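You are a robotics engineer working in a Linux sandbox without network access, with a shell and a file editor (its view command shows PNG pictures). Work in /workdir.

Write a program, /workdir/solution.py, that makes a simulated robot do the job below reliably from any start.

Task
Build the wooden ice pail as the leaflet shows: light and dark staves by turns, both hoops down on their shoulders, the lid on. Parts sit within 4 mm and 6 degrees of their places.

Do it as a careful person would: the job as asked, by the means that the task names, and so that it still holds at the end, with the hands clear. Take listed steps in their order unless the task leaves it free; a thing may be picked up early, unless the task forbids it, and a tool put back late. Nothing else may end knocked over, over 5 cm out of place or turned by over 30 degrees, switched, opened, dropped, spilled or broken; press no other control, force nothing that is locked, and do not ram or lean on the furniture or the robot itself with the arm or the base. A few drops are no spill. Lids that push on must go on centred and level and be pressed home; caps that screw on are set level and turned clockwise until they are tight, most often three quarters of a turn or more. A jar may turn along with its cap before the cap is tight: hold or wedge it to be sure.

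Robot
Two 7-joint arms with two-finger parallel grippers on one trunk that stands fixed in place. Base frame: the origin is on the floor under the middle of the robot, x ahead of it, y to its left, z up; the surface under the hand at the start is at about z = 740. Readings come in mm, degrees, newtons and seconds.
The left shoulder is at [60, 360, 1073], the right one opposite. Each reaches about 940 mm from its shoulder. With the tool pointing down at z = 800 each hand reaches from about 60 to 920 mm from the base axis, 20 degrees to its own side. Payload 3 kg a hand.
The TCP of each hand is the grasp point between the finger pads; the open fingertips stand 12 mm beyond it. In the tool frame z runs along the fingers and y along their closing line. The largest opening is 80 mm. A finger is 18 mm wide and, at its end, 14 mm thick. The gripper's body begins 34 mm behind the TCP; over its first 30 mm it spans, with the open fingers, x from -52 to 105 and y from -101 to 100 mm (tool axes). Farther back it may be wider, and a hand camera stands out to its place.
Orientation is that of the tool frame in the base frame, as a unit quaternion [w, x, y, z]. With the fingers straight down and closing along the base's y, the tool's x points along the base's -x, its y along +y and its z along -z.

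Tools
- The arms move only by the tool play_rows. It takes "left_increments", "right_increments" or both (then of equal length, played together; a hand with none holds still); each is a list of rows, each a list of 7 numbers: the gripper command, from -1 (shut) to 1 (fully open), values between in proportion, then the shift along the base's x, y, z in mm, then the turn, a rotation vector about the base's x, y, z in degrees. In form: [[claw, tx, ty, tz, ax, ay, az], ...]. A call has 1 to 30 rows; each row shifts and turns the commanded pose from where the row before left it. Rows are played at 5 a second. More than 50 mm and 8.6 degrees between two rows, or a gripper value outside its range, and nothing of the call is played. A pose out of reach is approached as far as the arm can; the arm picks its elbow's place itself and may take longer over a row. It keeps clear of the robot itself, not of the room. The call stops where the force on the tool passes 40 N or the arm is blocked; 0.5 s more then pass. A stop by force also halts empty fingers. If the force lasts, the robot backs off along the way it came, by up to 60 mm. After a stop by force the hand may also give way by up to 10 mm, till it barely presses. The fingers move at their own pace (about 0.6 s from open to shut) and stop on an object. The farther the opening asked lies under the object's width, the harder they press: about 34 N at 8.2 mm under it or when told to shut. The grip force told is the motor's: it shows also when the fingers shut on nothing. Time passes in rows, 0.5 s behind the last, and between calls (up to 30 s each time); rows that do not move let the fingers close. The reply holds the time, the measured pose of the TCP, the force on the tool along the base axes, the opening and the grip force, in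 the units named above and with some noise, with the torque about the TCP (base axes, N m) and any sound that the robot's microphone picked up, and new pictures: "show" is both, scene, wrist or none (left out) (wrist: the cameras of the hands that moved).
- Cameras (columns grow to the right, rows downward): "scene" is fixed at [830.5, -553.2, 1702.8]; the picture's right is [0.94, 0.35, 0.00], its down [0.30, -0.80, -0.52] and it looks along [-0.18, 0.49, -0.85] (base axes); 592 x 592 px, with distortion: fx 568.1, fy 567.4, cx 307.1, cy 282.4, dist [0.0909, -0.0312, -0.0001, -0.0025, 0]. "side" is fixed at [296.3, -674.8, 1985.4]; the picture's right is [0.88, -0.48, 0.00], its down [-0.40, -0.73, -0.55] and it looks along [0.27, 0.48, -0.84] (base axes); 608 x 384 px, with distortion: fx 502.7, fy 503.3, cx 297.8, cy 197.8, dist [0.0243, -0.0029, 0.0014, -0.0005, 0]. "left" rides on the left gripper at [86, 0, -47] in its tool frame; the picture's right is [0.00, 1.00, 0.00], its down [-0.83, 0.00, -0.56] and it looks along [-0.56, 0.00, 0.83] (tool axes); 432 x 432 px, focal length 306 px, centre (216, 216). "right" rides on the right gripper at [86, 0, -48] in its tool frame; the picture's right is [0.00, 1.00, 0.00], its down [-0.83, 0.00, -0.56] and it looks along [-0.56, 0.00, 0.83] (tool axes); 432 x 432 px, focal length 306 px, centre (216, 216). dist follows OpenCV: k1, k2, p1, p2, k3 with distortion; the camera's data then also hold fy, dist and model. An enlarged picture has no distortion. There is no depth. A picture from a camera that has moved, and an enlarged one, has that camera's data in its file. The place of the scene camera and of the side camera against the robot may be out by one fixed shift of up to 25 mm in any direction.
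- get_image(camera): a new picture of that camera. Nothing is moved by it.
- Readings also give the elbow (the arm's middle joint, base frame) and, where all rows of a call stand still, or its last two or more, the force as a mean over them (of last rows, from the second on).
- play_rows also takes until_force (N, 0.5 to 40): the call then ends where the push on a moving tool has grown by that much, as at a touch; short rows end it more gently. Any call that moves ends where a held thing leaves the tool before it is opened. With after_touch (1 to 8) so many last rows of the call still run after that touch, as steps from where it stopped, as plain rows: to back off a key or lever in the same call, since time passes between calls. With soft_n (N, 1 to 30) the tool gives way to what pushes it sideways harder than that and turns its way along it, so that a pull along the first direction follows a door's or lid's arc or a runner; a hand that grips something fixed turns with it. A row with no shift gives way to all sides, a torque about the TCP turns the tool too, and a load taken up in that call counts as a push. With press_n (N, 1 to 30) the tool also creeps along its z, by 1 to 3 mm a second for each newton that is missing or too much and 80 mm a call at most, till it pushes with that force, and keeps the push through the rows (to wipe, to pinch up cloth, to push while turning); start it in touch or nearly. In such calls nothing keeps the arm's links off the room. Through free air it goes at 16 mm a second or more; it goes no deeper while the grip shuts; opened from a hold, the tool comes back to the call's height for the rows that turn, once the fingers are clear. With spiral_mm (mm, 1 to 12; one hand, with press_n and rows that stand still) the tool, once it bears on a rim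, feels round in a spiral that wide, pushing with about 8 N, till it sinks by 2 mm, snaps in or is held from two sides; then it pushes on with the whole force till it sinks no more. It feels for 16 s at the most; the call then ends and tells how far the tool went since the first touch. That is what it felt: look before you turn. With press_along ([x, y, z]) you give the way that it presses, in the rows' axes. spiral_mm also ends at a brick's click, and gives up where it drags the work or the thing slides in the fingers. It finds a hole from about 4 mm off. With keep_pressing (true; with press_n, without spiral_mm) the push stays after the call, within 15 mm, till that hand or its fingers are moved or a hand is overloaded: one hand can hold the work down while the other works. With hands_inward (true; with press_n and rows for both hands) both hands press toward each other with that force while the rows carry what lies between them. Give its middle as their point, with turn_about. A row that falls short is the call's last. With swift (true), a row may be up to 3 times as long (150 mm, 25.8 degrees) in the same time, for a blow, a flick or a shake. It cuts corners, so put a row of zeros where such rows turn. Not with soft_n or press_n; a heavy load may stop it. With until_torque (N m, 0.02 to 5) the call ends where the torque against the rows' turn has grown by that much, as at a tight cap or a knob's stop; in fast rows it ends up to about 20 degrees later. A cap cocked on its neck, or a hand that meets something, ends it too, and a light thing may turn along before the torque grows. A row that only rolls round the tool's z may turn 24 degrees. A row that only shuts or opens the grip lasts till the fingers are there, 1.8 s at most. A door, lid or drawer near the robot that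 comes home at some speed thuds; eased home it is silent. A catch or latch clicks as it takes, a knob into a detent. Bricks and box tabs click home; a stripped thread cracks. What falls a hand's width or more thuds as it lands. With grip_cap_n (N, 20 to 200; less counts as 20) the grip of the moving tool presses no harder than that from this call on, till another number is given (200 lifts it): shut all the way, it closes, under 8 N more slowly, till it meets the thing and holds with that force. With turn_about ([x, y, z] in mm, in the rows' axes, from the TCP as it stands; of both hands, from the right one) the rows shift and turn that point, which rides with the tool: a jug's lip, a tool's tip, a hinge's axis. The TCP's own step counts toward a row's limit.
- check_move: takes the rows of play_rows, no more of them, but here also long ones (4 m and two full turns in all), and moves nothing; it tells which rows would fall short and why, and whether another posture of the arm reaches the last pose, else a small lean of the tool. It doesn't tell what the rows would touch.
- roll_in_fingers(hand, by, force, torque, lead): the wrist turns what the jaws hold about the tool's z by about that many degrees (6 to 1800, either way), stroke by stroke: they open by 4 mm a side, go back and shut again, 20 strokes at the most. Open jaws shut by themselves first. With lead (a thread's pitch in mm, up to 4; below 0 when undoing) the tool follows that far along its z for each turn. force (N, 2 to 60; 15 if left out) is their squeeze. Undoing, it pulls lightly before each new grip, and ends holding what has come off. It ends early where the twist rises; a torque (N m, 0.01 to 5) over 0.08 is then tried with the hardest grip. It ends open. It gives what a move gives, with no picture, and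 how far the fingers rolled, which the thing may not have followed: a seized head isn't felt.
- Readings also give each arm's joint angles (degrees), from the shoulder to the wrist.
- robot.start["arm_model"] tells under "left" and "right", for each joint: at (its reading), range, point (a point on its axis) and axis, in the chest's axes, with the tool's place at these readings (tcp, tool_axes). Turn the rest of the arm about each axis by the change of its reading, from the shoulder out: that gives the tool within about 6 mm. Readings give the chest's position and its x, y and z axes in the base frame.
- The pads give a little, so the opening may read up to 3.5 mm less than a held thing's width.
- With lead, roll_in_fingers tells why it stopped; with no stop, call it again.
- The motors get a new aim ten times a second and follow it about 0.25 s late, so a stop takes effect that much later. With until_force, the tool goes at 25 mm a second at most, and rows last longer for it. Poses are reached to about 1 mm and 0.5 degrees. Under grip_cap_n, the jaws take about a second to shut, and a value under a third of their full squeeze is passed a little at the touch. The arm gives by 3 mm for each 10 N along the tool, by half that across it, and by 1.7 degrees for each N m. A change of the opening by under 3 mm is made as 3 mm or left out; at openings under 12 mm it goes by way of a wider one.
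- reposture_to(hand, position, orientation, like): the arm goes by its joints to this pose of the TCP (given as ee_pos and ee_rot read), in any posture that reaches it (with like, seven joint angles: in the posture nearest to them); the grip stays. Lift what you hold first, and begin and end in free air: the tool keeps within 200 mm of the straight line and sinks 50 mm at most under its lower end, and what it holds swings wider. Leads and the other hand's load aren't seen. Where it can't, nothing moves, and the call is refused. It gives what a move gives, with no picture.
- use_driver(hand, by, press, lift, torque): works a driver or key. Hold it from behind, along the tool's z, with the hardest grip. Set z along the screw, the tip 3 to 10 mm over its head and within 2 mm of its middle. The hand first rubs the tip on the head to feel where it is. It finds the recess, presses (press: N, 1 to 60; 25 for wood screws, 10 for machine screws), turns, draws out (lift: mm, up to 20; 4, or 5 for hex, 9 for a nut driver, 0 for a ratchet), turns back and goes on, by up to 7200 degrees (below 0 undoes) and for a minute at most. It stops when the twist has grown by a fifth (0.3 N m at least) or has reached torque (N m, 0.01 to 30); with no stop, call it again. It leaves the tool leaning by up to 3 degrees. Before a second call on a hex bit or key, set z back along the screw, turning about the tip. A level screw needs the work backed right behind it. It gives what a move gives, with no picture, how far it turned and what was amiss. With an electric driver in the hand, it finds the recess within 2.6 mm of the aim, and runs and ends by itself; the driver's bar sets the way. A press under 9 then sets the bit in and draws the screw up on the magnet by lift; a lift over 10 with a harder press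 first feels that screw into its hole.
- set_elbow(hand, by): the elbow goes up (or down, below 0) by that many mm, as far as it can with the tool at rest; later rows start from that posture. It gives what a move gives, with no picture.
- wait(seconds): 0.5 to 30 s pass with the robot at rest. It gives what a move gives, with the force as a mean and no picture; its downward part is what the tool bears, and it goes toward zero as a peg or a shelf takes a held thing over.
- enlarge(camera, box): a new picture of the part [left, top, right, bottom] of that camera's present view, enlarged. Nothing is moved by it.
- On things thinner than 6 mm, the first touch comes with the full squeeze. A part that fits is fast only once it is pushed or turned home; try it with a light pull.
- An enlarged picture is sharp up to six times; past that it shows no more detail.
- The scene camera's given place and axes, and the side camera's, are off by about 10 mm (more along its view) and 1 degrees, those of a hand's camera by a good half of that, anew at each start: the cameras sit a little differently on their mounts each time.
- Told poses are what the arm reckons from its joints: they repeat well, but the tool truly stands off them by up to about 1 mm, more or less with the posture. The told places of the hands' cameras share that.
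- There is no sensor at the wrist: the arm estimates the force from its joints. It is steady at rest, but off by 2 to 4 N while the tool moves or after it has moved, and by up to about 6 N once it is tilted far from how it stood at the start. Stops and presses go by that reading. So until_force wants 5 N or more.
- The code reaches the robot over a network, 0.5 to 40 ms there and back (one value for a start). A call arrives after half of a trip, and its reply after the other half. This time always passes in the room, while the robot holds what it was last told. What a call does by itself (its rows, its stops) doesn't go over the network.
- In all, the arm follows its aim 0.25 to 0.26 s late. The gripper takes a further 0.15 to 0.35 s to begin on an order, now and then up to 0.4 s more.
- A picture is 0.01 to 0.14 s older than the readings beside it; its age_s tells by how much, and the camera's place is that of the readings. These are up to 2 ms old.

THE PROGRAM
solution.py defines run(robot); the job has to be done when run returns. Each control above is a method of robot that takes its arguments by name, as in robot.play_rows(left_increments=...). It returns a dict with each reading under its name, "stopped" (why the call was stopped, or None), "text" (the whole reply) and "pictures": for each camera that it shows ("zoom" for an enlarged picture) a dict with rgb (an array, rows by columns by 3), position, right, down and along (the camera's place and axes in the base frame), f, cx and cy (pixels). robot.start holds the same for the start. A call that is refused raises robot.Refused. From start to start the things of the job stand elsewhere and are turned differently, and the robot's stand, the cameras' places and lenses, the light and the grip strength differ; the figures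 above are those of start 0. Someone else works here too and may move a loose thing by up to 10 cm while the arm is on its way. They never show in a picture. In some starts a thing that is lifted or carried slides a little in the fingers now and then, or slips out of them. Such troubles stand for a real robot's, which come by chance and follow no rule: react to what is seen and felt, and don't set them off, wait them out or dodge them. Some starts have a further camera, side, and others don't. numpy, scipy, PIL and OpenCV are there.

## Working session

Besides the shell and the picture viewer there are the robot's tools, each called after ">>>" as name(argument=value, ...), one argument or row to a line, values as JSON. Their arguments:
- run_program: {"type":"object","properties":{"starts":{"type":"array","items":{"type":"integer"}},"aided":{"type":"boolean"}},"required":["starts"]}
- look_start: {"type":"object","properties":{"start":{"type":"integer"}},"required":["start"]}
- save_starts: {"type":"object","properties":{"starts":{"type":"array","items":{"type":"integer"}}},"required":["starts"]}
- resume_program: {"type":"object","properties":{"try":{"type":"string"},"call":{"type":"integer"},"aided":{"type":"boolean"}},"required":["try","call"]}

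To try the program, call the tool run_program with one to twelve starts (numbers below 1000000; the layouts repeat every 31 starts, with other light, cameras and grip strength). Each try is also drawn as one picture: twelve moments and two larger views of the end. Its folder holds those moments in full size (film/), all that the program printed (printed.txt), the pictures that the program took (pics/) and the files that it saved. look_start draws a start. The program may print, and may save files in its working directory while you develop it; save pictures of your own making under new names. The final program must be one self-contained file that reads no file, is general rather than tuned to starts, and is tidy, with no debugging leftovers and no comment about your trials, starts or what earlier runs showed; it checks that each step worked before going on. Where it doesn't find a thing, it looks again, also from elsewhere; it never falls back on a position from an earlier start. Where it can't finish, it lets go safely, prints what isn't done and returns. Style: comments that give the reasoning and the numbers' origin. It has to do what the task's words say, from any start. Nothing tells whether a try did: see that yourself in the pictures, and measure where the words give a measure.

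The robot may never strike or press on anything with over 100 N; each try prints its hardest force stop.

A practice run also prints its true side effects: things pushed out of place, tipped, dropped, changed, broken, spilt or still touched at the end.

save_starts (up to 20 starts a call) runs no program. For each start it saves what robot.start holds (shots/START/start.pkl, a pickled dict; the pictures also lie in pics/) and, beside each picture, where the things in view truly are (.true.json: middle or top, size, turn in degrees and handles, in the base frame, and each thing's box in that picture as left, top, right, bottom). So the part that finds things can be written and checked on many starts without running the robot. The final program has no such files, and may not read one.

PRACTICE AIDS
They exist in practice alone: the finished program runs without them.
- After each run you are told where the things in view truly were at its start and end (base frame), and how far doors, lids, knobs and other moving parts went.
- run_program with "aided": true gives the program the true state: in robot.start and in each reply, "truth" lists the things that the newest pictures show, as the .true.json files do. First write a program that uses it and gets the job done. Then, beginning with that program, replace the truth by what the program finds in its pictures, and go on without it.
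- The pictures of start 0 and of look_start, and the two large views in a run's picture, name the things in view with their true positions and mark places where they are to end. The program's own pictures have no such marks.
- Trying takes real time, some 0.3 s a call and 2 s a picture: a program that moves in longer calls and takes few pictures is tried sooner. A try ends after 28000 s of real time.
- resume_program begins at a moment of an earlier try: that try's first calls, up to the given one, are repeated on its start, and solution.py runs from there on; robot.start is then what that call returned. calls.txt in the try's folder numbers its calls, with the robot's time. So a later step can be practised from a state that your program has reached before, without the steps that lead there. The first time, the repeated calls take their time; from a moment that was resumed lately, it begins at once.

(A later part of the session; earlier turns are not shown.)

```bash
cd /workdir; cat src/10_head.py src/20_shapes.py
```

```text
"""Builds the wooden ice pail in the leaflet's order.

  1 foot   2 four light staves   3 four dark staves   4 black hoop
  5 brass hoop   6 steel liner   7 drain plate   8 lid

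The fits are a few tenths of a millimetre wide, finer than the told camera
places and the arms' own reckoning.  So every part is an edge model that is
fitted to the hand cameras' pictures, and a held part is lined up against the
pail in pictures that show both at once: what is wrong with a camera's place
is then wrong for both alike and drops out.

Lengths are in mm, angles in degrees, poses are 4 x 4 matrices.
"""
import heapq
import itertools
from collections import defaultdict, namedtuple

import cv2
import numpy as np
from numpy.linalg import inv, norm
from scipy.linalg import block_diag
from scipy.spatial import ConvexHull, KDTree
from scipy.spatial.transform import Rotation


class Setback(Exception):
    """A try at a step did not work out; the text says why."""


# ---------------------------------------------------------------- geometry

UP = np.array([0.0, 0.0, 1.0])


def pose(p=(0, 0, 0), R=None):
    T = np.eye(4)
    T[:3, 3] = p
    if R is not None:
        T[:3, :3] = R
    return T


def rot(axis, degrees):
    return Rotation.from_euler(axis, degrees, degrees=True).as_matrix()


def turned(axis, degrees):
    return pose(R=rot(axis, degrees))


def apply(T, points):
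    return np.asarray(points, float) @ T[:3, :3].T + T[:3, 3]


def from_vector(d):
    """The pose of a shift d[:3] and a rotation vector d[3:]."""
    return pose(d[:3], Rotation.from_rotvec(d[3:], degrees=True).as_matrix())


def to_vector(T):
    return np.r_[T[:3, 3], Rotation.from_matrix(T[:3, :3]).as_rotvec(degrees=True)]


def raised(T, height):
    return pose((0, 0, height)) @ T


def backed(T, distance, axial=False):
    """A tool pose drawn back along its axis, or else as nearly upwards as can be
    without its pads leaving their planes."""
    way = -T[:3, 2] if axial else UP - T[2, 1] * T[:3, 1]
    return pose(distance * way / norm(way)) @ T


def heading(v):
    return np.degrees(np.arctan2(v[1], v[0]))


def direction(degrees):
    return rot('z', degrees)[:, 0]


def wrap(angle, period=360.0):
    return (angle + period / 2) % period - period / 2


def lean(T):
    """The angle between a pose's z axis and the vertical."""
    return np.degrees(np.arccos(np.clip(T[2, 2], -1, 1)))


def grid(*axes):
    return np.array(list(itertools.product(*axes)), float)


def span(half, step):
    n = int(round(half / step))
    return np.arange(-n, n + 1) * step


# ------------------------------------------------------------------ shapes
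# Sizes were measured by triangulation in enlarged pictures of the parts.

TABLE_Z = 740.0
BOARD_Z = 749.0                 # the work board is 9 mm thick
TAN_22 = np.tan(np.pi / 8)      # an octagon's half side per mm of apothem

FOOT_TOP = 30.0                 # rim and middle of the foot are equally high
GROOVE_FLOOR = 10.0
STAVE_APOTHEM = 52.0            # inner face of a 13 mm stave, centred in the 51.7 to 65.35 groove
STAVE_HEIGHT = 110.0
LOWER_SHOULDER, UPPER_SHOULDER = 44.0, 87.0     # above a stave's lower end
PAIL_TOP = GROOVE_FLOOR + STAVE_HEIGHT
LINER_HEIGHT, LINER_FLOOR = 104.0, 4.0
LID_PLUG = 7.0                  # the part of the lid that sinks into the liner


def octagon(apothem, z):
    """Corners of an octagon whose sides face 0, 45, 90 ... degrees."""
    t = np.radians(45.0 * np.arange(8) - 22.5)
    r = apothem / np.cos(np.pi / 8)
    return np.c_[r * np.cos(t), r * np.sin(t), np.full(8, float(z))]


def circle(radius, z, n=24):
    t = np.arange(n) * 2 * np.pi / n
    return np.c_[radius * np.cos(t), radius * np.sin(t), np.full(n, float(z))]


class Shape:
    """A rigid thing: points on its edges, convex solids that hide what is
    behind them, and points on its faces where its colour can be read."""

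    def __init__(self):
        self.points, self.tangents, self.lengths = [], [], []
        self.barrels, self.solids, self.corners, self.paint, self.cloud = [], [], [], [], []

    def line(self, a, b, n):
        a, b = np.asarray(a, float), np.asarray(b, float)
        # The ends are left out: at a corner two edges run into each other.
        for t in np.linspace(0.12, 0.88, n) if n > 1 else [0.5]:
            self.points.append(a + t * (b - a))
            self.tangents.append((b - a) / norm(b - a))
            self.lengths.append(norm(b - a) / n)

    def loop(self, corners, n):
        for a, b in zip(corners, np.roll(corners, -1, axis=0)):
            self.line(a, b, n)

    def ring(self, radius, z, n):
        for p in circle(radius, z, n):
            self.points.append(p)
            self.tangents.append(np.array([-p[1], p[0], 0]) / radius)
            self.lengths.append(2 * np.pi * radius / n)

    def solid(self, *corners):
        corners = np.vstack(corners)
        hull = ConvexHull(corners)
        self.corners.append(corners)
        self.solids.append(np.unique(hull.equations.round(4), axis=0))
        for triangle in corners[hull.simplices]:
            for a, b in zip(triangle, np.roll(triangle, 1, axis=0)):
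                self.cloud.extend(np.linspace(a, b, int(norm(b - a) / 6) + 2))

    def wall(self, *rings):
        """A hollow ring, as one convex solid a side."""
        n = len(rings[0])
        for k in range(n):
            self.solid(*[r[[k, (k + 1) % n]] for r in rings])

    def finish(self):
        for name in ('points', 'tangents', 'lengths', 'paint', 'cloud'):
            setattr(self, name, np.array(getattr(self, name), float))
        self.cloud, self.sparse = (self.cloud[np.unique(self.cloud // cell, axis=0, return_index=True)[1]]
                                   for cell in (4, 14))
        self.middle = (self.cloud.min(0) + self.cloud.max(0)) / 2
        self.radius = norm(self.cloud - self.middle, axis=1).max() + 4
        most = max(len(s) for s in self.solids)
        self.planes = np.array([s[np.arange(most) % len(s)] for s in self.solids])
        return self

    def hides(self, eye, points):
        """Which points lie behind or in this shape (all in its own frame)."""
        rays = eye - points
        t = np.clip(((self.middle - points) * rays).sum(1) / (rays * rays).sum(1), 0, 1)
        near = norm(points + t[:, None] * rays - self.middle, axis=1) < self.radius
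        hidden = np.zeros(len(points), bool)
        if near.any():
            normals = self.planes[..., :3]
            # The solids are shrunk by 0.12 mm so that they don't hide their own edges.
            a = np.einsum('nd,skd->nsk', points[near], normals) + self.planes[..., 3] + 0.12
            b = np.einsum('nd,skd->nsk', rays[near], normals)
            cut = -a / np.where(abs(b) < 1e-9, 1e-9, b)
            enter = np.where(b <= -1e-9, cut, 0).max(2)
            leave = np.where(b > -1e-9, cut, 1).min(2)
            hidden[near] = (enter < leave).any(1)
        return hidden

    def outline(self, eye):
        """Points, tangents and lengths of the edges that can be seen from eye."""
        P, D, L = [self.points], [self.tangents], [self.lengths]
        for radius, low, high in self.barrels:      # a round side's outline moves with the eye
            if norm(eye[:2]) > radius + 1:
                swing = np.degrees(np.arccos(radius / norm(eye[:2])))
                n = max(2, int((high - low) / 6))
                for side in (-swing, swing):
                    foot = radius * direction(heading(eye) + side)
                    P.append(foot + np.linspace(low + 2, high - 2, n)[:, None] * UP)
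                    D.append(np.tile(UP, (n, 1)))
                    L.append(np.full(n, (high - low) / n))
        P, D, L = np.vstack(P), np.vstack(D), np.concatenate(L)
        seen = ~self.hides(eye, P)
        return P[seen], D[seen], L[seen]


def foot_shape():
    """Origin under its middle."""
    s = Shape()
    for apothem, z, n in ((69.15, 30, 8), (66.85, 30, 6), (65.35, 28.3, 6), (49.7, 30, 7),
                          (51.7, 28, 6), (69.15, 10, 6), (69.15, 2, 6)):
        s.loop(octagon(apothem, z), n)
    s.solid(octagon(69.15, 0), octagon(69.15, GROOVE_FLOOR))
    s.solid(octagon(51.7, 0), octagon(51.7, 28), octagon(49.7, 30))
    s.wall(octagon(69.15, 0), octagon(69.15, 30), octagon(66.85, 30),
           octagon(65.35, 28.3), octagon(65.35, 0))
    s.paint = circle(30, 30)
    return s.finish()


def stave_shape():
    """Origin at the lower middle of the flat inner face, x towards the stepped outer face."""
    def section(thick, z):
        inner, outer = 21.18, 21.18 + thick * TAN_22
        return np.array([[0, -inner, z], [thick, -outer, z], [thick, outer, z], [0, inner, z]])

    s = Shape()
    for thick, low, high, n in ((13.05, 1.2, LOWER_SHOULDER, 8), (10.55, LOWER_SHOULDER, UPPER_SHOULDER, 8),
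                                (8.1, UPPER_SHOULDER, 107.05, 4)):
        a, b = section(thick, low), section(thick, high)
        s.solid(a, b)
        for k in range(4):
            s.line(a[k], b[k], n)
        s.line(a[1], a[2], 7)
        s.line(b[1], b[2], 7)
        # The grain changes at each step; seen edge on, these short lines are all that fixes a stave's lean.
        s.line(a[0], a[1], 6)
        s.line(a[3], a[2], 6)
        s.paint += [[x, y, (low + high) / 2 + dz] for x in (0, thick) for y in (-12, 0, 12) for dz in (-5, 5)]
    end, top = section(13.05, 1.2), section(6.05, STAVE_HEIGHT)
    s.solid(section(8.1, 107.05), top)
    s.line(end[0], end[3], 7)
    for edge, n in (([0, 1], 4), ([2, 3], 4), ([0, 3], 8), ([1, 2], 8)):
        s.line(*top[edge], n)
    return s.finish()


def hoop_shape(inner, outer, height, lug_end, lug_height):
    """Origin under its middle, the two lugs along x; their flats are 14 mm wide."""
    s = Shape()
    rings = [octagon(a, z) for a in (inner, outer) for z in (0.3, height)]
    for corners in rings:
        s.loop(corners, 7)
    s.wall(*rings)
    for side in (-1, 1):
        low, high = (np.array([[side * outer, -7, z], [side * lug_end, -7, z],
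                               [side * lug_end, 7, z], [side * outer, 7, z]]) for z in (0.3, lug_height))
        s.solid(low, high)
        for k in range(3):
            s.line(low[k], low[k + 1], 3)
            s.line(high[k], high[k + 1], 3)
        for k in (1, 2):
            s.line(low[k], high[k], 2)
    s.paint = [p for a in (inner, outer) for p in circle(a, height / 2, 8)]
    s.outer = outer
    return s.finish()


def liner_shape():
    s = Shape()
    for radius, z in ((50.5, LINER_HEIGHT), (46.5, LINER_HEIGHT), (50.5, 0.5)):
        s.ring(radius, z, 56)
    s.barrels = [(50.5, 0, LINER_HEIGHT)]
    s.wall(*[circle(r, z) for r in (47.0, 50.5) for z in (0, LINER_HEIGHT)])
    s.solid(circle(50.5, 0), circle(50.5, LINER_FLOOR))
    s.paint = np.vstack([circle(50.5, z) for z in (30, 70)])
    return s.finish()


def drain_shape():
    """A 91 mm plate on a ring, with a post whose knob is 16 mm thick."""
    s = Shape()
    for radius, z, n in ((45.65, 11.8, 64), (8, 68, 14), (8, 86, 14), (6.1, 88.2, 12)):
        s.ring(radius, z, n)
    s.barrels = [(5, 12, 68), (8, 68, 86)]
    s.solid(circle(40, 0), circle(40, 9))
    s.solid(circle(45.6, 9), circle(45.6, 11.8))
    s.solid(circle(5, 11.8, 12), circle(5, 68, 12))
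    s.solid(circle(8, 68, 12), circle(8, 86, 12), circle(6.1, 88.2, 12))
    s.paint = np.vstack([circle(13, 11.8, 8), circle(42, 11.8)])
    return s.finish()


def lid_shape():
    """A 108 mm disc over its plug, with a knob 26 mm thick."""
    s = Shape()
    for radius, z, n in ((53.9, LID_PLUG, 56), (53.9, 14.1, 56), (49.9, 18.2, 56),
                         (13, 29.2, 18), (13, 40.1, 18), (10, 43.1, 16)):
        s.ring(radius, z, n)
    s.barrels = [(13, 29, 40)]
    s.solid(circle(45.5, 0), circle(45.5, LID_PLUG))
    s.solid(circle(53.9, LID_PLUG), circle(53.9, 14.1), circle(49.9, 18.2))
    s.solid(circle(7, 18, 12), circle(7, 29.2, 12))
    s.solid(circle(13, 29.2, 16), circle(13, 40.1, 16), circle(10, 43.1, 16))
    s.paint = circle(35, 18.2)
    return s.finish()


BOARD_HALF = np.array([160.0, 400.0])
# Middles of the eight holders on the board, whose x points away from the robot.
HOLDERS = np.array([(-115.5, side * (105.0 + 83 * k), 0) for side in (1, -1) for k in range(4)])
RAIL_HEIGHT = 12.0


def board_shape():
    """Origin in the middle of its top; each holder is a pair of rails."""
    s = Shape()
    corners = np.array([[-1, -1, 0], [1, -1, 0], [1, 1, 0], [-1, 1, 0]]) * np.r_[BOARD_HALF, 0]
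    s.loop(corners, 50)
    for holder in HOLDERS:
        for side in (-1, 1):
            s.solid(holder + grid((7 * side, 13 * side), (-20, 20), (0, RAIL_HEIGHT)))
    # The table ends 20 to 65 mm in front of the board, and goes on 200 mm and more on its other sides.
    s.corners += [corners, grid((-BOARD_HALF[0] - 55, 360), (-600, 600), [TABLE_Z - BOARD_Z])]
    s.paint = grid(np.arange(-80, 150, 20), np.arange(-380, 390, 20), [0])
    return s.finish()


SHAPES = {
    'board': board_shape(), 'foot': foot_shape(), 'stave': stave_shape(),
    'black hoop': hoop_shape(63.2, 66.15, 16, 82.0, 16),
    'brass hoop': hoop_shape(61.0, 63.85, 12, 79.8, 11.5),
    'liner': liner_shape(), 'drain plate': drain_shape(), 'lid': lid_shape(),
}


def finger_boxes(opening):
    """Low and high corners, in the tool frame, of both pads and both fingers above them."""
    gap = opening / 2
    boxes = []
    for side in (-1, 1):
        for x, ys, zs in ((9.5, (0, 14.5), (-7, 12)), (11, (8, 27), (-34, -7))):
            y = sorted(side * (gap + v) for v in ys)
            boxes.append([(-x, y[0], zs[0]), (x, y[1], zs[1])])
    return np.array(boxes, float)


# The rest of the hand as seen by the other hand's camera, within the told outer bounds.
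BODY_BOXES = np.array([
    [(-21, -102, -100), (21, 102, -34)],        # palm
    [(-52, -19, -90), (-20, 19, -49)],          # the box on its back
    [(68, -20, -90), (110, 20, -38)],           # camera
    [(20, -12, -100), (70, 12, -62)],           # its bracket
    [(-88, -88, -260), (88, 88, -98)],          # wrist, whichever way it is turned
], float)


def corners_of(boxes):
    return np.vstack([grid(*zip(*box)) for box in boxes])


BODY_OUTLINE = np.vstack([corners_of(BODY_BOXES[:-1]), circle(88, -98), circle(88, -260)])


def hand_shape(boxes):
    s = Shape()
    for low, high in boxes:
        # 1 mm larger all round, so that a finger's own edges aren't taken for a part's.
        s.solid(grid(*zip(low - 1, high + 1)))
    return s.finish()
```

```bash
cd /workdir; cat src/30_vision.py src/40_arm.py
```

```text
# ------------------------------------------------------------------ vision

# The hand camera in the tool frame as the robot tells it (x right, y down, z along the view).
TOLD_MOUNT = pose((85.9, 0, -47.7), rot('y', -34.22) @ rot('z', 90))
PICTURE, FOCAL = 432, 305.8
# How far a tool may truly stand off its told pose: shifts, then turns.
TOOL_DOUBT = (0.7, 0.7, 0.7, 0.12, 0.12, 0.12)
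# Between flat pads a part can only slide along them and turn about the closing line (tool axes).
PADS = (2, 0.25, 2, 0.7, 2, 0.25)
# Search width and tolerance in pixels for each round of a fit.
WIDE = ((14, 8), (10, 5), (6, 3), (4, 2), (3, 1.5), (2, 1))
NARROW = WIDE[2:]
TURNS = 12                      # edge directions that a search tells apart


def turn_of(normals):
    return np.round(np.arctan2(normals[:, 1], normals[:, 0]) * TURNS / np.pi).astype(int) % TURNS


class Node:
    """A pose relative to a parent (None: the base frame), and what is believed of it beforehand."""

    def __init__(self, T, doubt=TOOL_DOUBT, parent=None):
        self.parent = parent
        self.believe(doubt, T)

    def believe(self, doubt, T=None):
        """doubt: the likely errors, three shifts and three turns, along the parent's axes."""
        self.T = (self.T if T is None else T).copy()
        self.prior, R = self.T.copy(), self.T[:3, :3]
        lever = self.T[:3, 3] if doubt is PADS else np.zeros(3)     # a held part turns about the TCP
        scale = np.block([[R, np.radians(np.cross(lever, R.T).T)], [np.zeros((3, 3)), R]]) / np.c_[list(doubt)]
        self.stiffness = scale.T @ scale

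    def chain(self):
        return (self.parent.chain() if self.parent else []) + [self]

    def world(self):
        return self.parent.world() @ self.T if self.parent else self.T


class Thing:
    """A shape at a pose."""

    def __init__(self, name, shape, node=None):
        self.name, self.shape, self.node = name, shape, node

    def pose(self):
        return self.node.world()

    def middle(self):
        return apply(self.pose(), self.shape.middle)


class View:
    """A hand camera's picture.  tool is the hand's pose when it was taken and
    mount the camera's pose on the hand; a fit may adjust both."""

    def __init__(self, picture, mount):
        axes = Rotation.from_matrix(np.array([picture[k] for k in ('right', 'down', 'along')]).T)
        self.told = pose(picture['position'], axes.as_matrix()) @ inv(TOLD_MOUNT)
        self.tool, self.mount = Node(self.told), mount
        self.rgb, self.f = picture['rgb'], picture['f']
        self.centre = np.array([picture['cx'], picture['cy']]) - 0.5
        # The root evens out the grain between bright and dark faces.
        self.image = cv2.GaussianBlur(np.sqrt(self.rgb.astype(np.float32) + 10), (0, 0), 0.7)
        self.hands = []         # the robot's hands, which hide things in this picture
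        self.maps, self.heed = {}, np.ones((TURNS, PICTURE, PICTURE), np.uint8)

    def camera(self):
        return self.tool.world() @ self.mount.T

    def pixels(self, X):
        return self.f * X[..., :2] / np.maximum(X[..., 2:], 1.0) + self.centre

    def across(self, X, D):
        """Unit normals in the picture of edges along D at X, and their pixels per mm."""
        t = D[:, :2] - X[:, :2] / X[:, 2:] * D[:, 2:]
        length = norm(t, axis=1) + 1e-9
        return np.c_[-t[:, 1], t[:, 0]] / length[:, None], length * self.f / X[:, 2]

    def overlook(self, things):
        """From now on the edges of these things are no evidence for anything else."""
        self.maps, self.heed = {}, np.ones_like(self.heed)
        for thing in things:
            P, D, L = self.edges_of(thing, things)
            A = inv(self.camera()) @ thing.pose()
            X, D = apply(A, P), D @ A[:3, :3].T
            ends = [np.rint(self.pixels(X + side * L[:, None] * D)).astype(int).tolist() for side in (-0.7, 0.7)]
            for a, b, turn in zip(*ends, turn_of(self.across(X, D)[0])):
                for k in range(turn - 2, turn + 3):
                    cv2.line(self.heed[k % TURNS], a, b, 0, 4)

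    def unhidden(self, points, others):
        """Which points (base frame) are hidden neither by others nor by the fingers."""
        eye = self.camera()[:3, 3]
        seen = np.ones(len(points), bool)
        for other in list(others) + self.hands:
            if seen.any():
                back = inv(other.pose())
                seen[seen] = ~other.shape.hides(apply(back, eye), apply(back, points[seen]))
        return seen

    def shows(self, points, others=()):
        """Which points are in the picture and not hidden."""
        X = apply(inv(self.camera()), points)
        u = self.pixels(X)
        seen = (X[:, 2] > 20) & (u > 4).all(1) & (u < PICTURE - 5).all(1)
        seen[seen] = self.unhidden(points[seen], others)
        return seen

    def edges_of(self, thing, others):
        """The thing's edge points, tangents and lengths that this picture should show."""
        T = thing.pose()
        P, D, L = thing.shape.outline(apply(inv(T), self.camera()[:3, 3]))
        seen = self.shows(apply(T, P), [o for o in others if o is not thing])
        return P[seen], D[seen], L[seen]

    def nearest_edges(self, u, normals, width, tolerance):
        """Along each normal: the offset of the likeliest edge, and its strength (0: none)."""
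        steps = np.arange(-width - 1, width + 1.01, 0.5)
        along = np.c_[normals[:, 1], -normals[:, 0]]
        profile = 0
        for k in (-2, -1, 0, 1, 2):
            at = (u[:, None] + steps[None, :, None] * normals[:, None] + k * along[:, None]).astype(np.float32)
            profile = profile + cv2.remap(self.image, at[..., 0], at[..., 1], cv2.INTER_CUBIC,
                                          borderMode=cv2.BORDER_REPLICATE) / 5
        slope = norm(profile[:, 2:] - profile[:, :-2], axis=2)
        steps = steps[2:-2]
        a, b, c = slope[:, :-2], slope[:, 1:-1], slope[:, 2:]
        peak = (b > a) & (b >= c) & (b > 0.14)          # grain alone stays under this
        best = (peak * np.sqrt(b) * np.exp(-0.5 * (steps / tolerance) ** 2)).argmax(1)
        a, b, c, peak = (v[np.arange(len(u)), best] for v in (a, b, c, peak))
        return steps[best] + 0.25 * (a - c) / np.minimum(a - 2 * b + c, -1e-6), b * peak

    def edge_maps(self, spread):
        """For each edge direction, how much more edge lies within spread pixels than is usual there."""
        if spread not in self.maps:
            gx, gy = (cv2.Sobel(self.image, cv2.CV_32F, *d) / 8 for d in ((1, 0), (0, 1)))
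            c, s = (cv2.GaussianBlur(m.sum(2), (0, 0), 0.8) for m in (gx * gx - gy * gy, 2 * gx * gy))
            power = np.hypot(c, s)
            strength = power / (power + max(0.03, 8 * np.median(power)))
            angle = np.arctan2(s, c) / 2
            disc = cv2.getStructuringElement(cv2.MORPH_ELLIPSE, (2 * spread - 1,) * 2)
            maps = [self.heed[k] * strength * np.cos(angle - k * np.pi / TURNS) ** 16 for k in range(TURNS)]
            maps = np.array([cv2.GaussianBlur(cv2.dilate(m, disc), (0, 0), 0.5 * spread) for m in maps], np.float32)
            self.maps[spread] = maps - 0.7 * cv2.GaussianBlur(maps.mean(0), (0, 0), 4.0 * spread)
        return self.maps[spread]

    def scan(self, shape, T, shifts, step, others):
        """Edge evidence for the shape at T moved by each shift (base frame), which lie step mm
        apart, and the length of edge in pixels that it rests on."""
        camera = self.camera()
        A = inv(camera) @ T
        middle = apply(A, shape.middle)
        slack = self.f * (shape.radius + norm(shifts, axis=1).max()) / max(middle[2], 1.0)
        if middle[2] < 40 or abs(self.pixels(middle) - PICTURE / 2).max() > PICTURE / 2 + slack:
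            return 0.0, 0.0
        P, D, L = shape.outline(inv(A)[:3, 3])
        X = apply(A, P)
        keep = np.flatnonzero((X[:, 2] > 20) & self.unhidden(apply(T, P), others))
        if len(keep) < 8:
            return 0.0, 0.0
        every = len(keep) // 140 + 1
        X, D, L = X[keep[::every]], D[keep[::every]], L[keep[::every]] * every
        normals, scale = self.across(X, D @ A[:3, :3].T)
        maps = self.edge_maps(int(np.clip(round(0.6 * step * self.f / np.median(X[:, 2])), 1, 8)))
        u = self.pixels(X.astype(np.float32) + (shifts @ camera[:3, :3]).astype(np.float32)[:, None])
        u = np.rint(u).astype(np.int32)
        inside = ((u >= 0) & (u < PICTURE)).all(2)
        u *= inside[..., None]
        return (maps[turn_of(normals), u[..., 1], u[..., 0]] * inside) @ (L * scale), inside @ (L * scale)

    def colour(self, thing, others):
        """The median colour of the thing's faces, or None if too little of them shows."""
        T, camera = thing.pose(), self.camera()
        paint = thing.shape.paint
        paint = apply(T, paint[~thing.shape.hides(apply(inv(T), camera[:3, 3]), paint)])
        paint = paint[self.shows(paint, [o for o in others if o is not thing])]
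        if len(paint) < 4:
            return None
        u = np.rint(self.pixels(apply(inv(camera), paint))).astype(int)
        return np.median(self.rgb[u[:, 1], u[:, 0]], axis=0) + 1.0


def scan(views, shape, poses, shifts, step, others=(), count=1, ground=None):
    """Tries each pose at each shift; returns the best-scoring places, each well apart from the better
    ones.  With a Ground, each place is first lowered onto it, and left out if it couldn't stay there."""
    found = []
    for T in poses:
        moves = shifts
        if ground:
            T, moves = ground.rest(shape, T, shifts)
        if len(moves):
            sums, lengths = zip(*[v.scan(shape, T, moves, step, others) for v in views])
            # The added length keeps a few edges at a picture's border from scoring well.
            scores = sum(sums, np.zeros(len(moves))) / (sum(lengths) + 250.0)
            found.append((scores.max(), pose(moves[scores.argmax()]) @ T))
    best = []
    for _, T in sorted(found, key=lambda entry: -entry[0]):
        if len(best) < count and all(norm(T[:3, 3] - U[:3, 3]) > 2.5 * step for U in best):
            best.append(T)
    return best


def search(views, shape, poses, half, step, others=(), count=1, ground=None):
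    """Scans over the table, up to half (x, y) from each pose."""
    # What shows of a shape changes with its place, so a wide area is taken tile by tile.
    tiles = np.ceil(np.array(half) / 65.0).astype(int)
    reach = np.array(half) / tiles
    middles = grid(*[(2 * np.arange(n) - n + 1) * r for n, r in zip(tiles, reach)], [0])
    return scan(views, shape, [pose(m) @ T for m in middles for T in poses],
                grid(span(reach[0], step), span(reach[1], step), [0]), step, others, count, ground)


class Match:
    """A thing's edge points in one view, paired with edges found in the picture."""

    def __init__(self, view, thing, edges, width, tolerance):
        self.view, self.thing = view, thing
        P, D, L = edges
        A = inv(view.camera()) @ thing.pose()
        X = apply(A, P)
        u = view.pixels(X)
        self.normals, scale = view.across(X, D @ A[:3, :3].T)
        offsets, strength = view.nearest_edges(u, self.normals, width, tolerance)
        self.points, self.found = P, u + offsets[:, None] * self.normals
        # Points that crowd together in the picture tell no more than one of them does.
        self.share = np.minimum(1.0, L * scale / 6)
        self.weights = np.minimum(1.0, strength / 0.6) * self.share
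        self.hits = (strength > 0) & (abs(offsets) < 1.3)
        self.marks = np.minimum(1.0, strength / 0.5) * np.exp(-0.5 * (offsets / np.hypot(0.8, 0.15 * scale)) ** 2)
        column, row = np.clip(np.rint(u), 0, PICTURE - 1).astype(int).T
        overlooked = view.heed[turn_of(self.normals), row, column] == 0
        self.marks[overlooked] = 0.0
        self.share[overlooked] *= 0.3

    def linearise(self, index):
        """Residuals in pixels, and their derivatives by the nodes in index."""
        view, camera = self.view, self.view.camera()
        W = apply(self.thing.pose(), self.points)
        X = apply(inv(camera), W)
        residuals = ((view.pixels(X) - self.found) * self.normals).sum(1)
        slope = np.c_[self.normals, -(self.normals * X[:, :2]).sum(1) / X[:, 2]] * (view.f / X[:, 2:])
        slope = slope @ camera[:3, :3].T
        frames = [(n, n.world(), 1) for n in self.thing.node.chain()]
        frames += [(n, n.world(), -1) for n in view.tool.chain()] + [(view.mount, camera, -1)]
        J = np.zeros((len(W), 6 * len(index)))
        for node, F, sign in frames:
            if node in index:
                g = slope @ F[:3, :3]
                k = 6 * index[node]
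                J[:, k:k + 6] += sign * np.c_[g, np.radians(np.cross(apply(inv(F), W), g))]
        return residuals, J


def adjust(matches, nodes, tolerance, rounds=3):
    """Gauss-Newton steps on the nodes; residuals well over tolerance count for little."""
    index = {node: k for k, node in enumerate(nodes)}
    for _ in range(rounds):
        H = block_diag(*[n.stiffness for n in nodes])
        b = H @ np.concatenate([to_vector(inv(n.prior) @ n.T) for n in nodes])
        for match in matches:
            r, J = match.linearise(index)
            # Neighbouring points err together, so each is credited with 1 px, not its own 0.2 px.
            w = match.weights / (1 + (r / (0.5 * tolerance)) ** 2)
            H += J.T @ (J * w[:, None])
            b += J.T @ (w * r)
        for node, d in zip(nodes, np.linalg.solve(H, -b).reshape(-1, 6)):
            node.T = node.T @ from_vector(d)


def pair_up(pairs, others, width, tolerance, cache=None):
    cache = {} if cache is None else cache
    for view, thing in pairs:
        if (view, thing) not in cache:
            cache[view, thing] = view.edges_of(thing, others)
    return [Match(v, t, cache[v, t], width, tolerance) for v, t in pairs if len(cache[v, t][0]) >= 3]


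def fit(pairs, nodes, others=(), schedule=WIDE):
    """Moves the nodes till each (view, thing) pair's edges lie on the picture's; returns the matches."""
    cache = {}
    for k, (width, tolerance) in enumerate(schedule):
        if k == 2:
            cache = {}          # what is hidden may have changed with the first, large steps
        adjust(pair_up(pairs, others, width, tolerance, cache), nodes, tolerance)
    return pair_up(pairs, others, 2, 1, cache)


def support(matches, thing=None):
    """The share of a thing's expected edges that the pictures really show."""
    mine = [m for m in matches if thing is None or m.thing is thing]
    return sum((m.share * m.marks).sum() for m in mine) / (sum(m.share.sum() for m in mine) + 3.0)


# -------------------------------------------------------------------- arms

DOWN = np.diag([-1.0, 1.0, -1.0])       # fingers straight down, camera on the robot's side
# From the arm model: the wrist's centre lies 207 mm behind the TCP and 88 mm beside the tool's
# axis, and gets 719 mm from the shoulder when the elbow is straight.
WRIST_BEHIND, WRIST_BESIDE, STRETCH_LIMIT = 207.0, 88.0, 712.0
# Joint 7 lets the tool turn from -119 to 209 degrees (mirrored on the left) against the arm's heading.
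ROLL_RANGE = (-119.0, 209.0)


def tool_axes(yaw, tilt=0.0):
    """Tool axes turned by yaw; tilt above 0 swings the fingers away from the camera's side."""
    return rot('z', yaw) @ rot('y', -tilt) @ DOWN


class Arm:
    def __init__(self, robot, name):
        self.robot, self.name = robot, name
        self.side = 1 if name == 'right' else -1
        self.shoulder = np.array([60.0, -360.0 * self.side, 1073.0])
        # The told mount is off by about 6 mm and 0.6 degrees.
        self.mount = Node(TOLD_MOUNT, (7, 7, 7, 0.7, 0.7, 0.7))
        self.claw, self.held, self.reply, self.stopped = 1.0, None, robot.start, None
        self.node = Node(np.eye(4))     # what is held hangs on this
        self.grip, self.source = None, None     # the Grip with which it is held, and the tool pose it was taken at
        # The joints stick and slip, so the tool is at up to 0.5 mm from its aim.
        self.at = self.aim = self.measured()

    @property
    def at(self):
        return self.node.T

    @at.setter
    def at(self, T):
        self.node.T = T

    def read(self, key):
        return self.reply[f'{self.name}_{key}']

    def measured(self):
        w, x, y, z = self.read('ee_rot')
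        return pose(self.read('ee_pos'), Rotation.from_quat([x, y, z, w]).as_matrix())

    def width(self):
        return self.read('grip_width')

    def is_empty(self):
        return self.width() < 1.0

    def holds(self):
        """Whether the opening fits the held part; the pads give by up to 3.5 mm."""
        return max(self.grip.width - 3.8, 1.0) < self.width() < self.grip.width + 2.5

    def stretch(self, T):
        """How far from the shoulder the wrist's centre has to be for a tool pose (or many)."""
        z = T[..., :3, 2]
        v = T[..., :3, 3] - WRIST_BEHIND * z - self.shoulder
        return np.hypot((v * z).sum(-1), norm(np.cross(v, z), axis=-1) - WRIST_BESIDE)

    def angles(self, T):
        """A tool pose's yaw, unwound as joint 7 has to take it, and its swing off the vertical."""
        x, y, z, w = Rotation.from_matrix(T[:3, :3] @ DOWN).as_quat()
        ahead = heading(T[:3, 3] - self.shoulder)
        middle = ahead + self.side * np.mean(ROLL_RANGE)
        yaw = middle + wrap(2 * np.degrees(np.arctan2(z, w)) - middle)
        return yaw, Rotation.from_matrix(rot('z', -yaw) @ T[:3, :3] @ DOWN).as_rotvec(degrees=True)

    def roll_room(self, T):
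        """Roughly how many degrees joint 7 has left at a tool pose."""
        roll = self.side * (self.angles(T)[0] - heading(T[:3, 3] - self.shoulder))
        return min(roll - ROLL_RANGE[0], ROLL_RANGE[1] - roll)

    def between(self, A, B, step, turn):
        """Poses from A (left out) to B, at most step mm and turn degrees apart.  The swing turns
        along with the yaw, so a part that is upright at both ends is upright all the way."""
        (yaw_a, swing_a), (yaw_b, swing_b) = self.angles(A), self.angles(B)
        rows = max(norm(B[:3, 3] - A[:3, 3]) / step, (abs(yaw_b - yaw_a) + norm(swing_b - swing_a)) / turn)
        return [pose(A[:3, 3] + t * (B[:3, 3] - A[:3, 3]),
                     rot('z', yaw_a + t * (yaw_b - yaw_a))
                     @ from_vector(np.r_[0, 0, 0, swing_a + t * (swing_b - swing_a)])[:3, :3] @ DOWN)
                for t in np.linspace(0, 1, max(1, int(np.ceil(rows))) + 1)[1:]]

    def path(self, targets, step, turn=8.0, start=None):
        starts = [self.aim if start is None else start] + list(targets)
        return [T for A, B in zip(starts, targets) for T in self.between(A, B, step, turn)]

    def within_reach(self, T, limit=STRETCH_LIMIT - 15):
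        """The pose, drawn level towards the shoulder as far as the arm needs."""
        while self.stretch(T) > limit and norm((T[:3, 3] - self.shoulder)[:2]) > 300:
            T = pose(-4 * direction(heading(T[:3, 3] - self.shoulder))) @ T
        return T

    def route(self, A, B, height):
        """Corners of a way from A up to a height of the TCP, across, and down to B."""
        up, over = (raised(T, max(0.0, height - T[2, 3])) for T in (A, B))
        across = [self.within_reach(T) for T in self.between(up, over, 90.0, 24.0)[:-1]]
        return [up] + across + [over, B]

    def rows(self, poses):
        rows = []
        for A, B in zip([self.aim] + poses, poses):
            turn = Rotation.from_matrix(B[:3, :3] @ A[:3, :3].T).as_rotvec(degrees=True)
            rows.append([float(v) for v in (self.claw, *(B[:3, 3] - A[:3, 3]), *turn)])
        return rows

    def can_follow(self, targets):
        """Whether the robot's own check finds the straight moves through targets in reach."""
        rows = self.rows(self.path(targets, 400.0, 60.0))
        try:
            return 'every row is in reach' in self.robot.check_move(**{f'{self.name}_increments': rows})['text']
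        except self.robot.Refused:      # more rows or turns than one check takes: the model has to do
            return True

    def play(self, poses, **options):
        """Plays the poses; False if the robot stopped on the way."""
        for k in range(0, len(poses), 30):
            chunk = poses[k:k + 30]
            self.reply = self.robot.play_rows(**{f'{self.name}_increments': self.rows(chunk)}, **options)
            self.at, self.aim, self.stopped = self.measured(), chunk[-1], self.reply['stopped']
            if self.stopped:
                self.aim = self.at
                return False
        return True

    def move(self, *targets, step=40.0):
        """Straight moves through free air, begun and ended gently so that a held part isn't jerked."""
        corners = [self.aim] + self.path(targets, step)
        corners = corners[:1] + [B for A, B in zip(corners, corners[1:]) if norm(to_vector(inv(A) @ B)) > 0.01]
        poses = []
        for k, (A, B) in enumerate(zip(corners, corners[1:])):
            poses += self.between(A, B, step / 2.5, 3.5) if k in (0, len(corners) - 2) else [B]
        if not self.play(poses):
            raise Setback(f'the {self.name} arm was stopped on its way: {self.stopped}')

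    def reposture(self, T, joints):
        """Goes to a pose by the joints, in the posture nearest to the one given; False if refused."""
        x, y, z, w = Rotation.from_matrix(T[:3, :3]).as_quat()
        try:
            self.reply = self.robot.reposture_to(hand=self.name, position=T[:3, 3].tolist(),
                                                 orientation=[w, x, y, z], like=list(joints))
        except self.robot.Refused:
            return False
        self.at = self.aim = self.measured()
        return not self.reply['stopped']

    def feel(self, target, force, step=4.0):
        """A slow straight move that ends at a touch; True if nothing was touched."""
        return self.play(self.path([target], step, 1.0), until_force=force)

    def ease(self):
        """Takes the push off a hand that bears down on something, so that it won't drop as it lets go."""
        if self.at[2, 3] - self.aim[2, 3] > 1.5:
            self.play([raised(self.aim, self.at[2, 3] - self.aim[2, 3] - 1.0)])

    def put_down(self, T, slow):
        """Goes straight down to T or to a touch, the last mm of the way slowly."""
        if self.feel(raised(T, slow), 7, 4.0):
            self.feel(T, 7, 1.2)
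        self.ease()

    def settle(self):
        self.reply = self.robot.wait(seconds=0.5)
        self.at = self.measured()

    def trim(self):
        """Moves on by what the tool lacks of its aim; but half of that is the joints' sticking, and is left."""
        goal, self.aim = self.aim, self.aim @ from_vector(0.5 * to_vector(inv(self.aim) @ self.at))
        self.play([goal])

    def jaws(self, opening):
        """Sets the opening (0: shut with the full squeeze) and waits for the fingers."""
        claw = float(np.clip(opening / 40.0 - 1, -1, 1))
        if claw != self.claw:
            self.claw = claw
            self.play([self.aim])

    def camera_pose(self, point, distance, yaw, tilt=0.0):
        """The tool pose that has a point in the middle of the picture."""
        axes = tool_axes(yaw, tilt)
        return pose(point - axes @ (self.mount.T[:3, 3] + distance * self.mount.T[:3, 2]), axes)

    def picture(self, points=None, margin=10.0):
        """A View, enlarged to the points (base frame) and margin mm round them."""
        box = None
        if points is not None:
            X = apply(inv(self.at @ self.mount.T), points)
            X = X[X[:, 2] > 20]
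            if len(X):
                u = FOCAL * X[:, :2] / X[:, 2:] + PICTURE / 2
                pad = FOCAL * margin / X[:, 2:]
                low, high = np.clip((u - pad).min(0), 0, PICTURE), np.clip((u + pad).max(0), 0, PICTURE)
                size = int(max((high - low).max(), PICTURE / 6))        # sharp up to six times
                corner = np.clip((low + high - size) / 2, 0, PICTURE - size).astype(int)
                if size < 0.9 * PICTURE:
                    box = [int(v) for v in (*corner, *(corner + size))]
        if box:
            view = View(self.robot.enlarge(camera=self.name, box=box)['pictures']['zoom'], self.mount)
        else:
            view = View(self.robot.get_image(camera=self.name)['pictures'][self.name], self.mount)
        view.hands = [Thing('fingers', hand_shape(finger_boxes(self.width())), view.tool)]
        self.at = view.told             # the camera's place is told more finely than the tool's
        # After a stop the aim is known only roughly; on average it lies where the tool does.
        self.aim = self.aim @ from_vector(0.3 * to_vector(inv(self.aim) @ self.at))
        return view
```

```bash
cd /workdir; cat src/50_parts.py
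```

```text
# ------------------------------------------------------------------- parts

# What is believed of a pose before a fit (likely errors: shifts, then turns).
STANDING = (20, 20, 0.7, 0.15, 0.15, 15)        # flat on the board
LOOSE = (20, 20, 5, 3, 3, 15)                   # at rest somewhere, perhaps over the board's edge
ANYHOW = (10, 10, 10, 10, 10, 10)               # dropped
KNOWN = (4, 4, 1, 0.6, 0.6, 3)                  # where it was last seen
PLACED = (2, 2, 2, 1.5, 1.5, 1.5)               # just let go of
SEATED = (0.4, 0.4, 0.3, 0.4, 0.4, 0.6)         # the play that the fits leave
# Support (see there) is about 0.6 to 0.9 for a true fit, and under 0.45 for chance edges.
SURE = 0.5


class Part(Thing):
    def __init__(self, name, kind, T):
        super().__init__(name, SHAPES[kind], Node(T, LOOSE))
        self.kind, self.seat = kind, None       # seat: its place on the foot, once it is there
        self.tried = []                         # the tool poses at which it has been taken
        self.lost = False                       # whether it has to be searched for

    def put(self, T, doubt, parent=None):
        """Gives the part a pose relative to a parent node."""
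        self.node.parent = parent
        self.node.believe(doubt, T)


def is_round(kind):
    return kind in ('liner', 'drain plate', 'lid')


def has_fallen(T):
    return lean(T) > 45


def spun(kind, T, turns):
    """A part's pose, turned by each angle about the vertical through its middle."""
    if is_round(kind) and lean(T) < 5:
        return [T]
    middle = apply(T, SHAPES[kind].middle)
    return [pose(middle) @ turned('z', a) @ pose(-middle) @ T for a in turns]


def standing(kind, point):
    """A part upright on the board, with its middle over a point."""
    return pose((*(point - SHAPES[kind].middle)[:2], BOARD_Z))


def attitudes(kind, point):
    """Poses, about 11 degrees apart and with the middle at a point, in which a dropped part may lie."""
    # A stave's and a hoop's other attitudes are lookalikes of these.
    for tip in np.arange(0, {'stave': 91, 'black hoop': 46, 'brass hoop': 46}.get(kind, 181), 11.25):
        if kind == 'stave':         # unless nearly upright, it lies on a face, not on a bevelled side
            spins = np.arange(0, 360, 15) if tip < 20 else (-25, 0, 25) if tip < 90 else (-25, 0, 25, 180)
        else:
            spins = [0] if is_round(kind) else np.arange(0, 45, 7.5)
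        turns = np.linspace(0, 360, 1 + int(35 * np.sin(np.radians(tip))), endpoint=False)
        for turn, spin in itertools.product(turns, spins):
            yield pose(point, rot('z', turn) @ rot('y', -tip) @ rot('z', spin)) @ pose(-SHAPES[kind].middle)


class Ground:
    """A map of the heights of the table and the things on it."""
    CELL, CORNER, SIZE = 2.0, np.array([200.0, -900.0]), (550, 900)

    def __init__(self, things):
        self.height = np.zeros(self.SIZE, np.float32)
        for thing in things:
            for corners in thing.shape.corners:
                corners = apply(thing.pose(), corners)
                top = np.zeros(self.SIZE, np.float32)
                cv2.fillConvexPoly(top, cv2.convexHull(self.cells(corners)[:, ::-1]), corners[:, 2].max())
                self.height = np.maximum(self.height, top)
        # Places are tried 6 mm apart, so a thing's outline counts as 2 mm smaller where
        # it is in the way, and as 6 mm larger where it holds something up.
        self.firm, self.near = cv2.erode(self.height, np.ones((3, 3))), cv2.dilate(self.height, np.ones((7, 7)))

    def cells(self, points):
        return np.clip(np.rint((points[..., :2] - self.CORNER) / self.CELL), 0, np.array(self.SIZE) - 1).astype(np.int32)

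    def under(self, points):
        return self.height[tuple(self.cells(points).T)]

    def rest(self, shape, T, shifts):
        """Lowers a shape from each shift of T; returns a pose, and the shifts of it at which the shape stays."""
        points, middle = apply(T, shape.sparse), apply(T, shape.middle)
        i, j = self.cells(points + shifts[:, None]).transpose(2, 0, 1)
        rise = (self.firm[i, j] - points[:, 2]).max(1)
        # An attitude that is 5 degrees off leaves up to 9 mm under what really touches.
        touches = (points[:, 2] + rise[:, None] < self.near[i, j] + 9) & (self.near[i, j] > 0)
        sides = (points - middle) @ (circle(1, 0, 8) @ rot('z', heading(T[:3, 2])).T).T > -4
        stays = (touches @ sides).all(1)
        if not stays.any():
            return T, []
        lift = np.median(rise[stays])
        return raised(T, lift), (shifts + (rise[:, None] - lift) * UP)[stays]


def lookalikes(kind, T):
    """Poses in which a part has nearly the same outline as at T."""
    if kind.endswith('hoop'):           # only the lugs tell these apart
        return [T @ turned('z', a) for a in (0, 45, 90, 135)]
    middle = SHAPES[kind].middle
    flips = {'stave': 'xyz', 'liner': 'y'}.get(kind, '') if has_fallen(T) else ''
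    poses = [T] + [T @ pose(middle) @ turned(axis, 180) @ pose(-middle) for axis in flips]
    # From afar the liner's two ends look alike, and a fall of this height doesn't turn it right over.
    return [U for U in poses if kind != 'liner' or lean(U) < 125]


def misfit(kind, A, B):
    """How far two poses of a part lie apart: mm at its middle, and degrees."""
    middle = SHAPES[kind].middle
    D = inv(A) @ B
    return norm(apply(D, middle) - middle), lean(D) if is_round(kind) else norm(to_vector(D)[3:])


def seats(kind, turns):
    """A part's places on the foot, one for each turn about the pail's axis."""
    at = {'stave': (STAVE_APOTHEM, 0, GROOVE_FLOOR),
          'black hoop': (0, 0, GROOVE_FLOOR + LOWER_SHOULDER),
          'brass hoop': (0, 0, GROOVE_FLOOR + UPPER_SHOULDER - 1),      # it sinks 1 mm past the shoulder's edge
          'liner': (0, 0, FOOT_TOP), 'drain plate': (0, 0, FOOT_TOP + LINER_FLOOR),
          'lid': (0, 0, FOOT_TOP + LINER_HEIGHT - LID_PLUG)}[kind]
    return [turned('z', turn) @ pose(at) for turn in turns]


def joined(parts):
    """One shape out of several parts, in the first one's frame."""
    s = Shape()
    for part in parts:
        T, shape = inv(parts[0].pose()) @ part.pose(), part.shape
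        s.points += list(apply(T, shape.points))
        s.tangents += list(shape.tangents @ T[:3, :3].T)
        s.lengths += list(shape.lengths)
        s.cloud += list(apply(T, shape.cloud))
        s.solids += [planes @ inv(T) for planes in shape.solids]
    return s.finish()


# ------------------------------------------------------------------- grips

# T: the tool's pose in the part's frame; dislike: a cost that ranks the grips; width: of the
# part between the pads; coming and leaving: the openings to come down with and to let go with;
# lead: the open fingers come down this far short of T (in the part's axes), and go on as far past it;
# axial: whether they have to come along their own axis, since one of them goes inside the part.
Grip = namedtuple('Grip', 'T dislike width coming leaving lead axial', defaults=(np.zeros(3), False))


def fingertip(tilt):
    """How far the corners of a tilted pad's end lie below and ahead of the TCP."""
    c, s = np.cos(np.radians(tilt)), np.sin(np.radians(abs(tilt)))
    return 12 * c + 9 * s, 9 * c + 12 * s


def liner_grips(tilts):
    """By the top 12 mm of its wall: seated, the rim is only 14 mm higher than the staves."""
    for side, flip, tilt in grid(np.arange(0, 360, 30), (90, -90), tilts):
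        at = 48.5 * direction(side) + (LINER_HEIGHT - 12 + fingertip(tilt)[0]) * UP
        yield Grip(pose(at, tool_axes(side + flip, tilt)), 0.6 * abs(tilt), 4, 26, 14, axial=abs(tilt) > 30)


def grips(kind):
    """The ways to hold a part while it is put on the pail.  A tilt about the closing line keeps
    the pads flat, and gains reach or room."""
    if kind == 'stave':
        # By the faces of the thin top step, 2 mm clear of the shoulder.
        for yaw, tilt in grid((90, -90), span(30, 7.5)):
            at = (4.05, 0, UPPER_SHOULDER + 2 + fingertip(tilt)[0])
            yield Grip(pose(at, tool_axes(yaw, tilt)), 0.25 * abs(tilt), 8.1, 30, 17)
    elif kind.endswith('hoop'):
        # By a lug, camera outside.  Friction alone lets the hoop droop in a weak grip, so the pads' corners
        # are set against the foot of its wall.  A tilt keeps the palm off the staves, but raises those corners.
        for yaw, tilt in grid((0, 180), (0, 6, 11, 17, 23)):
            below, ahead = fingertip(tilt)
            at = -(SHAPES[kind].outer + ahead) * direction(yaw) + (below + 0.4) * UP
            yield Grip(pose(at, tool_axes(yaw, tilt)), 1.5 * tilt, 16, 32, 26, 1.2 * direction(yaw) - 0.6 * UP)
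    elif kind == 'liner':
        yield from liner_grips(span(24, 12))
    else:
        # By the knob.
        for yaw, tilt in grid(np.arange(0, 360, 20), (0, 10, 20, -10, -20, -30, -40)):
            height, width = (81.0, 16) if kind == 'drain plate' else (max(37.0, 20.5 + fingertip(tilt)[0]), 26)
            yield Grip(pose(height * UP, tool_axes(yaw, tilt)), 0.4 * abs(tilt), width, width + 24, width + 12)


def spare_grips(kind):
    """More ways to take a part that lies awkwardly; they only serve to stand it on the board."""
    if kind.endswith('hoop'):
        outer = SHAPES[kind].outer
        for yaw, tilt in grid((0, 180), (0, 15, 30, 45)):       # by a lug, camera inside
            below, ahead = fingertip(tilt)
            at = -(outer + 1.2 + ahead) * direction(yaw) + (below + 1.0) * UP
            yield Grip(pose(at, tool_axes(yaw + 180, -tilt)), 25 + 0.4 * tilt, 16, 32, 26)
        for side, flip, tilt in grid((45, 90, 135, 225, 270, 315), (90, -90), span(45, 15)):     # by the wall
            at = (outer - 1.45) * direction(side) + (fingertip(tilt)[0] + 1.0) * UP
            yield Grip(pose(at, tool_axes(side + flip, tilt)), 20 + 0.4 * abs(tilt), 2.9, 26, 14, axial=True)
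    elif kind == 'liner':       # lying down, it takes half of the quarter turn at each end of the way
        yield from liner_grips((-45, -35, 35, 45))


def cross_grips(kind, swings):
    """The ways to take a stave across its width, or the drain plate across its post, with the
    tool swung off the part's axis by some angles."""
    if kind == 'stave':     # the middles of the pads come to lie on the outer edges of its bevels
        sections = [(thick, z, 2 * (21.18 + thick * TAN_22)) for thick, heights in (
            (13.05, (10, 22, 34)), (10.55, (55, 66, 77)), (8.1, [99])) for z in heights]
    else:
        sections = [(0, 42, 10), (0, 50, 10), (0, 79, 16)]
    for (x, z, width), swing, yaw in itertools.product(sections, swings, (0, 180)):
        yield Grip(pose((x, 0, z), tool_axes(yaw, swing)) @ pose((0, 0, -2.5)), 0.0, width, width + 20, width + 14)


def swing_of(grip):
    """How far off the vertical the tool is when the part that it holds is upright."""
    return 180 - lean(grip.T)


def hand_boxes(opening):
    return np.vstack([finger_boxes(opening), BODY_BOXES])


def second_grip(kind, first):
    """The grip with which the other hand can take a part over and stand it up; None if there is no room."""
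    hand = apply(first.T, hand_shape(hand_boxes(first.leaving)).cloud)
    for grip in sorted(cross_grips(kind, span(45, 15)), key=lambda grip: swing_of(grip) - 0.5 * grip.T[2, 3]):
        # Its camera has to be on the side away from the first hand.
        if grip.T[2, 3] > 54 and grip.T[:3, 0] @ first.T[:3, 2] > 0.1:
            poses = [inv(grip.T @ pose((0, 0, -back))) for back in (0, 20, 40, 70)]
            if (min(box_gap(hand_boxes(grip.coming), apply(T, hand)) for T in poses) > 8
                    and box_gap(BODY_BOXES, apply(poses[0], SHAPES[kind].cloud)) > 4):
                return grip._replace(dislike=0.3 * swing_of(grip) + 0.1 * (99 - grip.T[2, 3]))
    return None


def hang(part, axes, grip):
    """How far below the TCP a part may reach, should it slide by 8 mm and 10 degrees in the
    fingers; a hoop, held far from its middle, by 20 degrees."""
    points, slide = apply(inv(grip), part.shape.cloud), 20 if part.kind.endswith('hoop') else 10
    return 8 - min((points @ (axes @ rot('y', turn))[2]).min() for turn in (-slide, 0, slide))


def box_gap(boxes, points):
    """The least distance between boxes and points."""
    if not len(points):
        return np.inf
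    outside = np.maximum(boxes[:, None, 0] - points, points - boxes[:, None, 1])
    return norm(np.maximum(outside, 0), axis=2).min()
```

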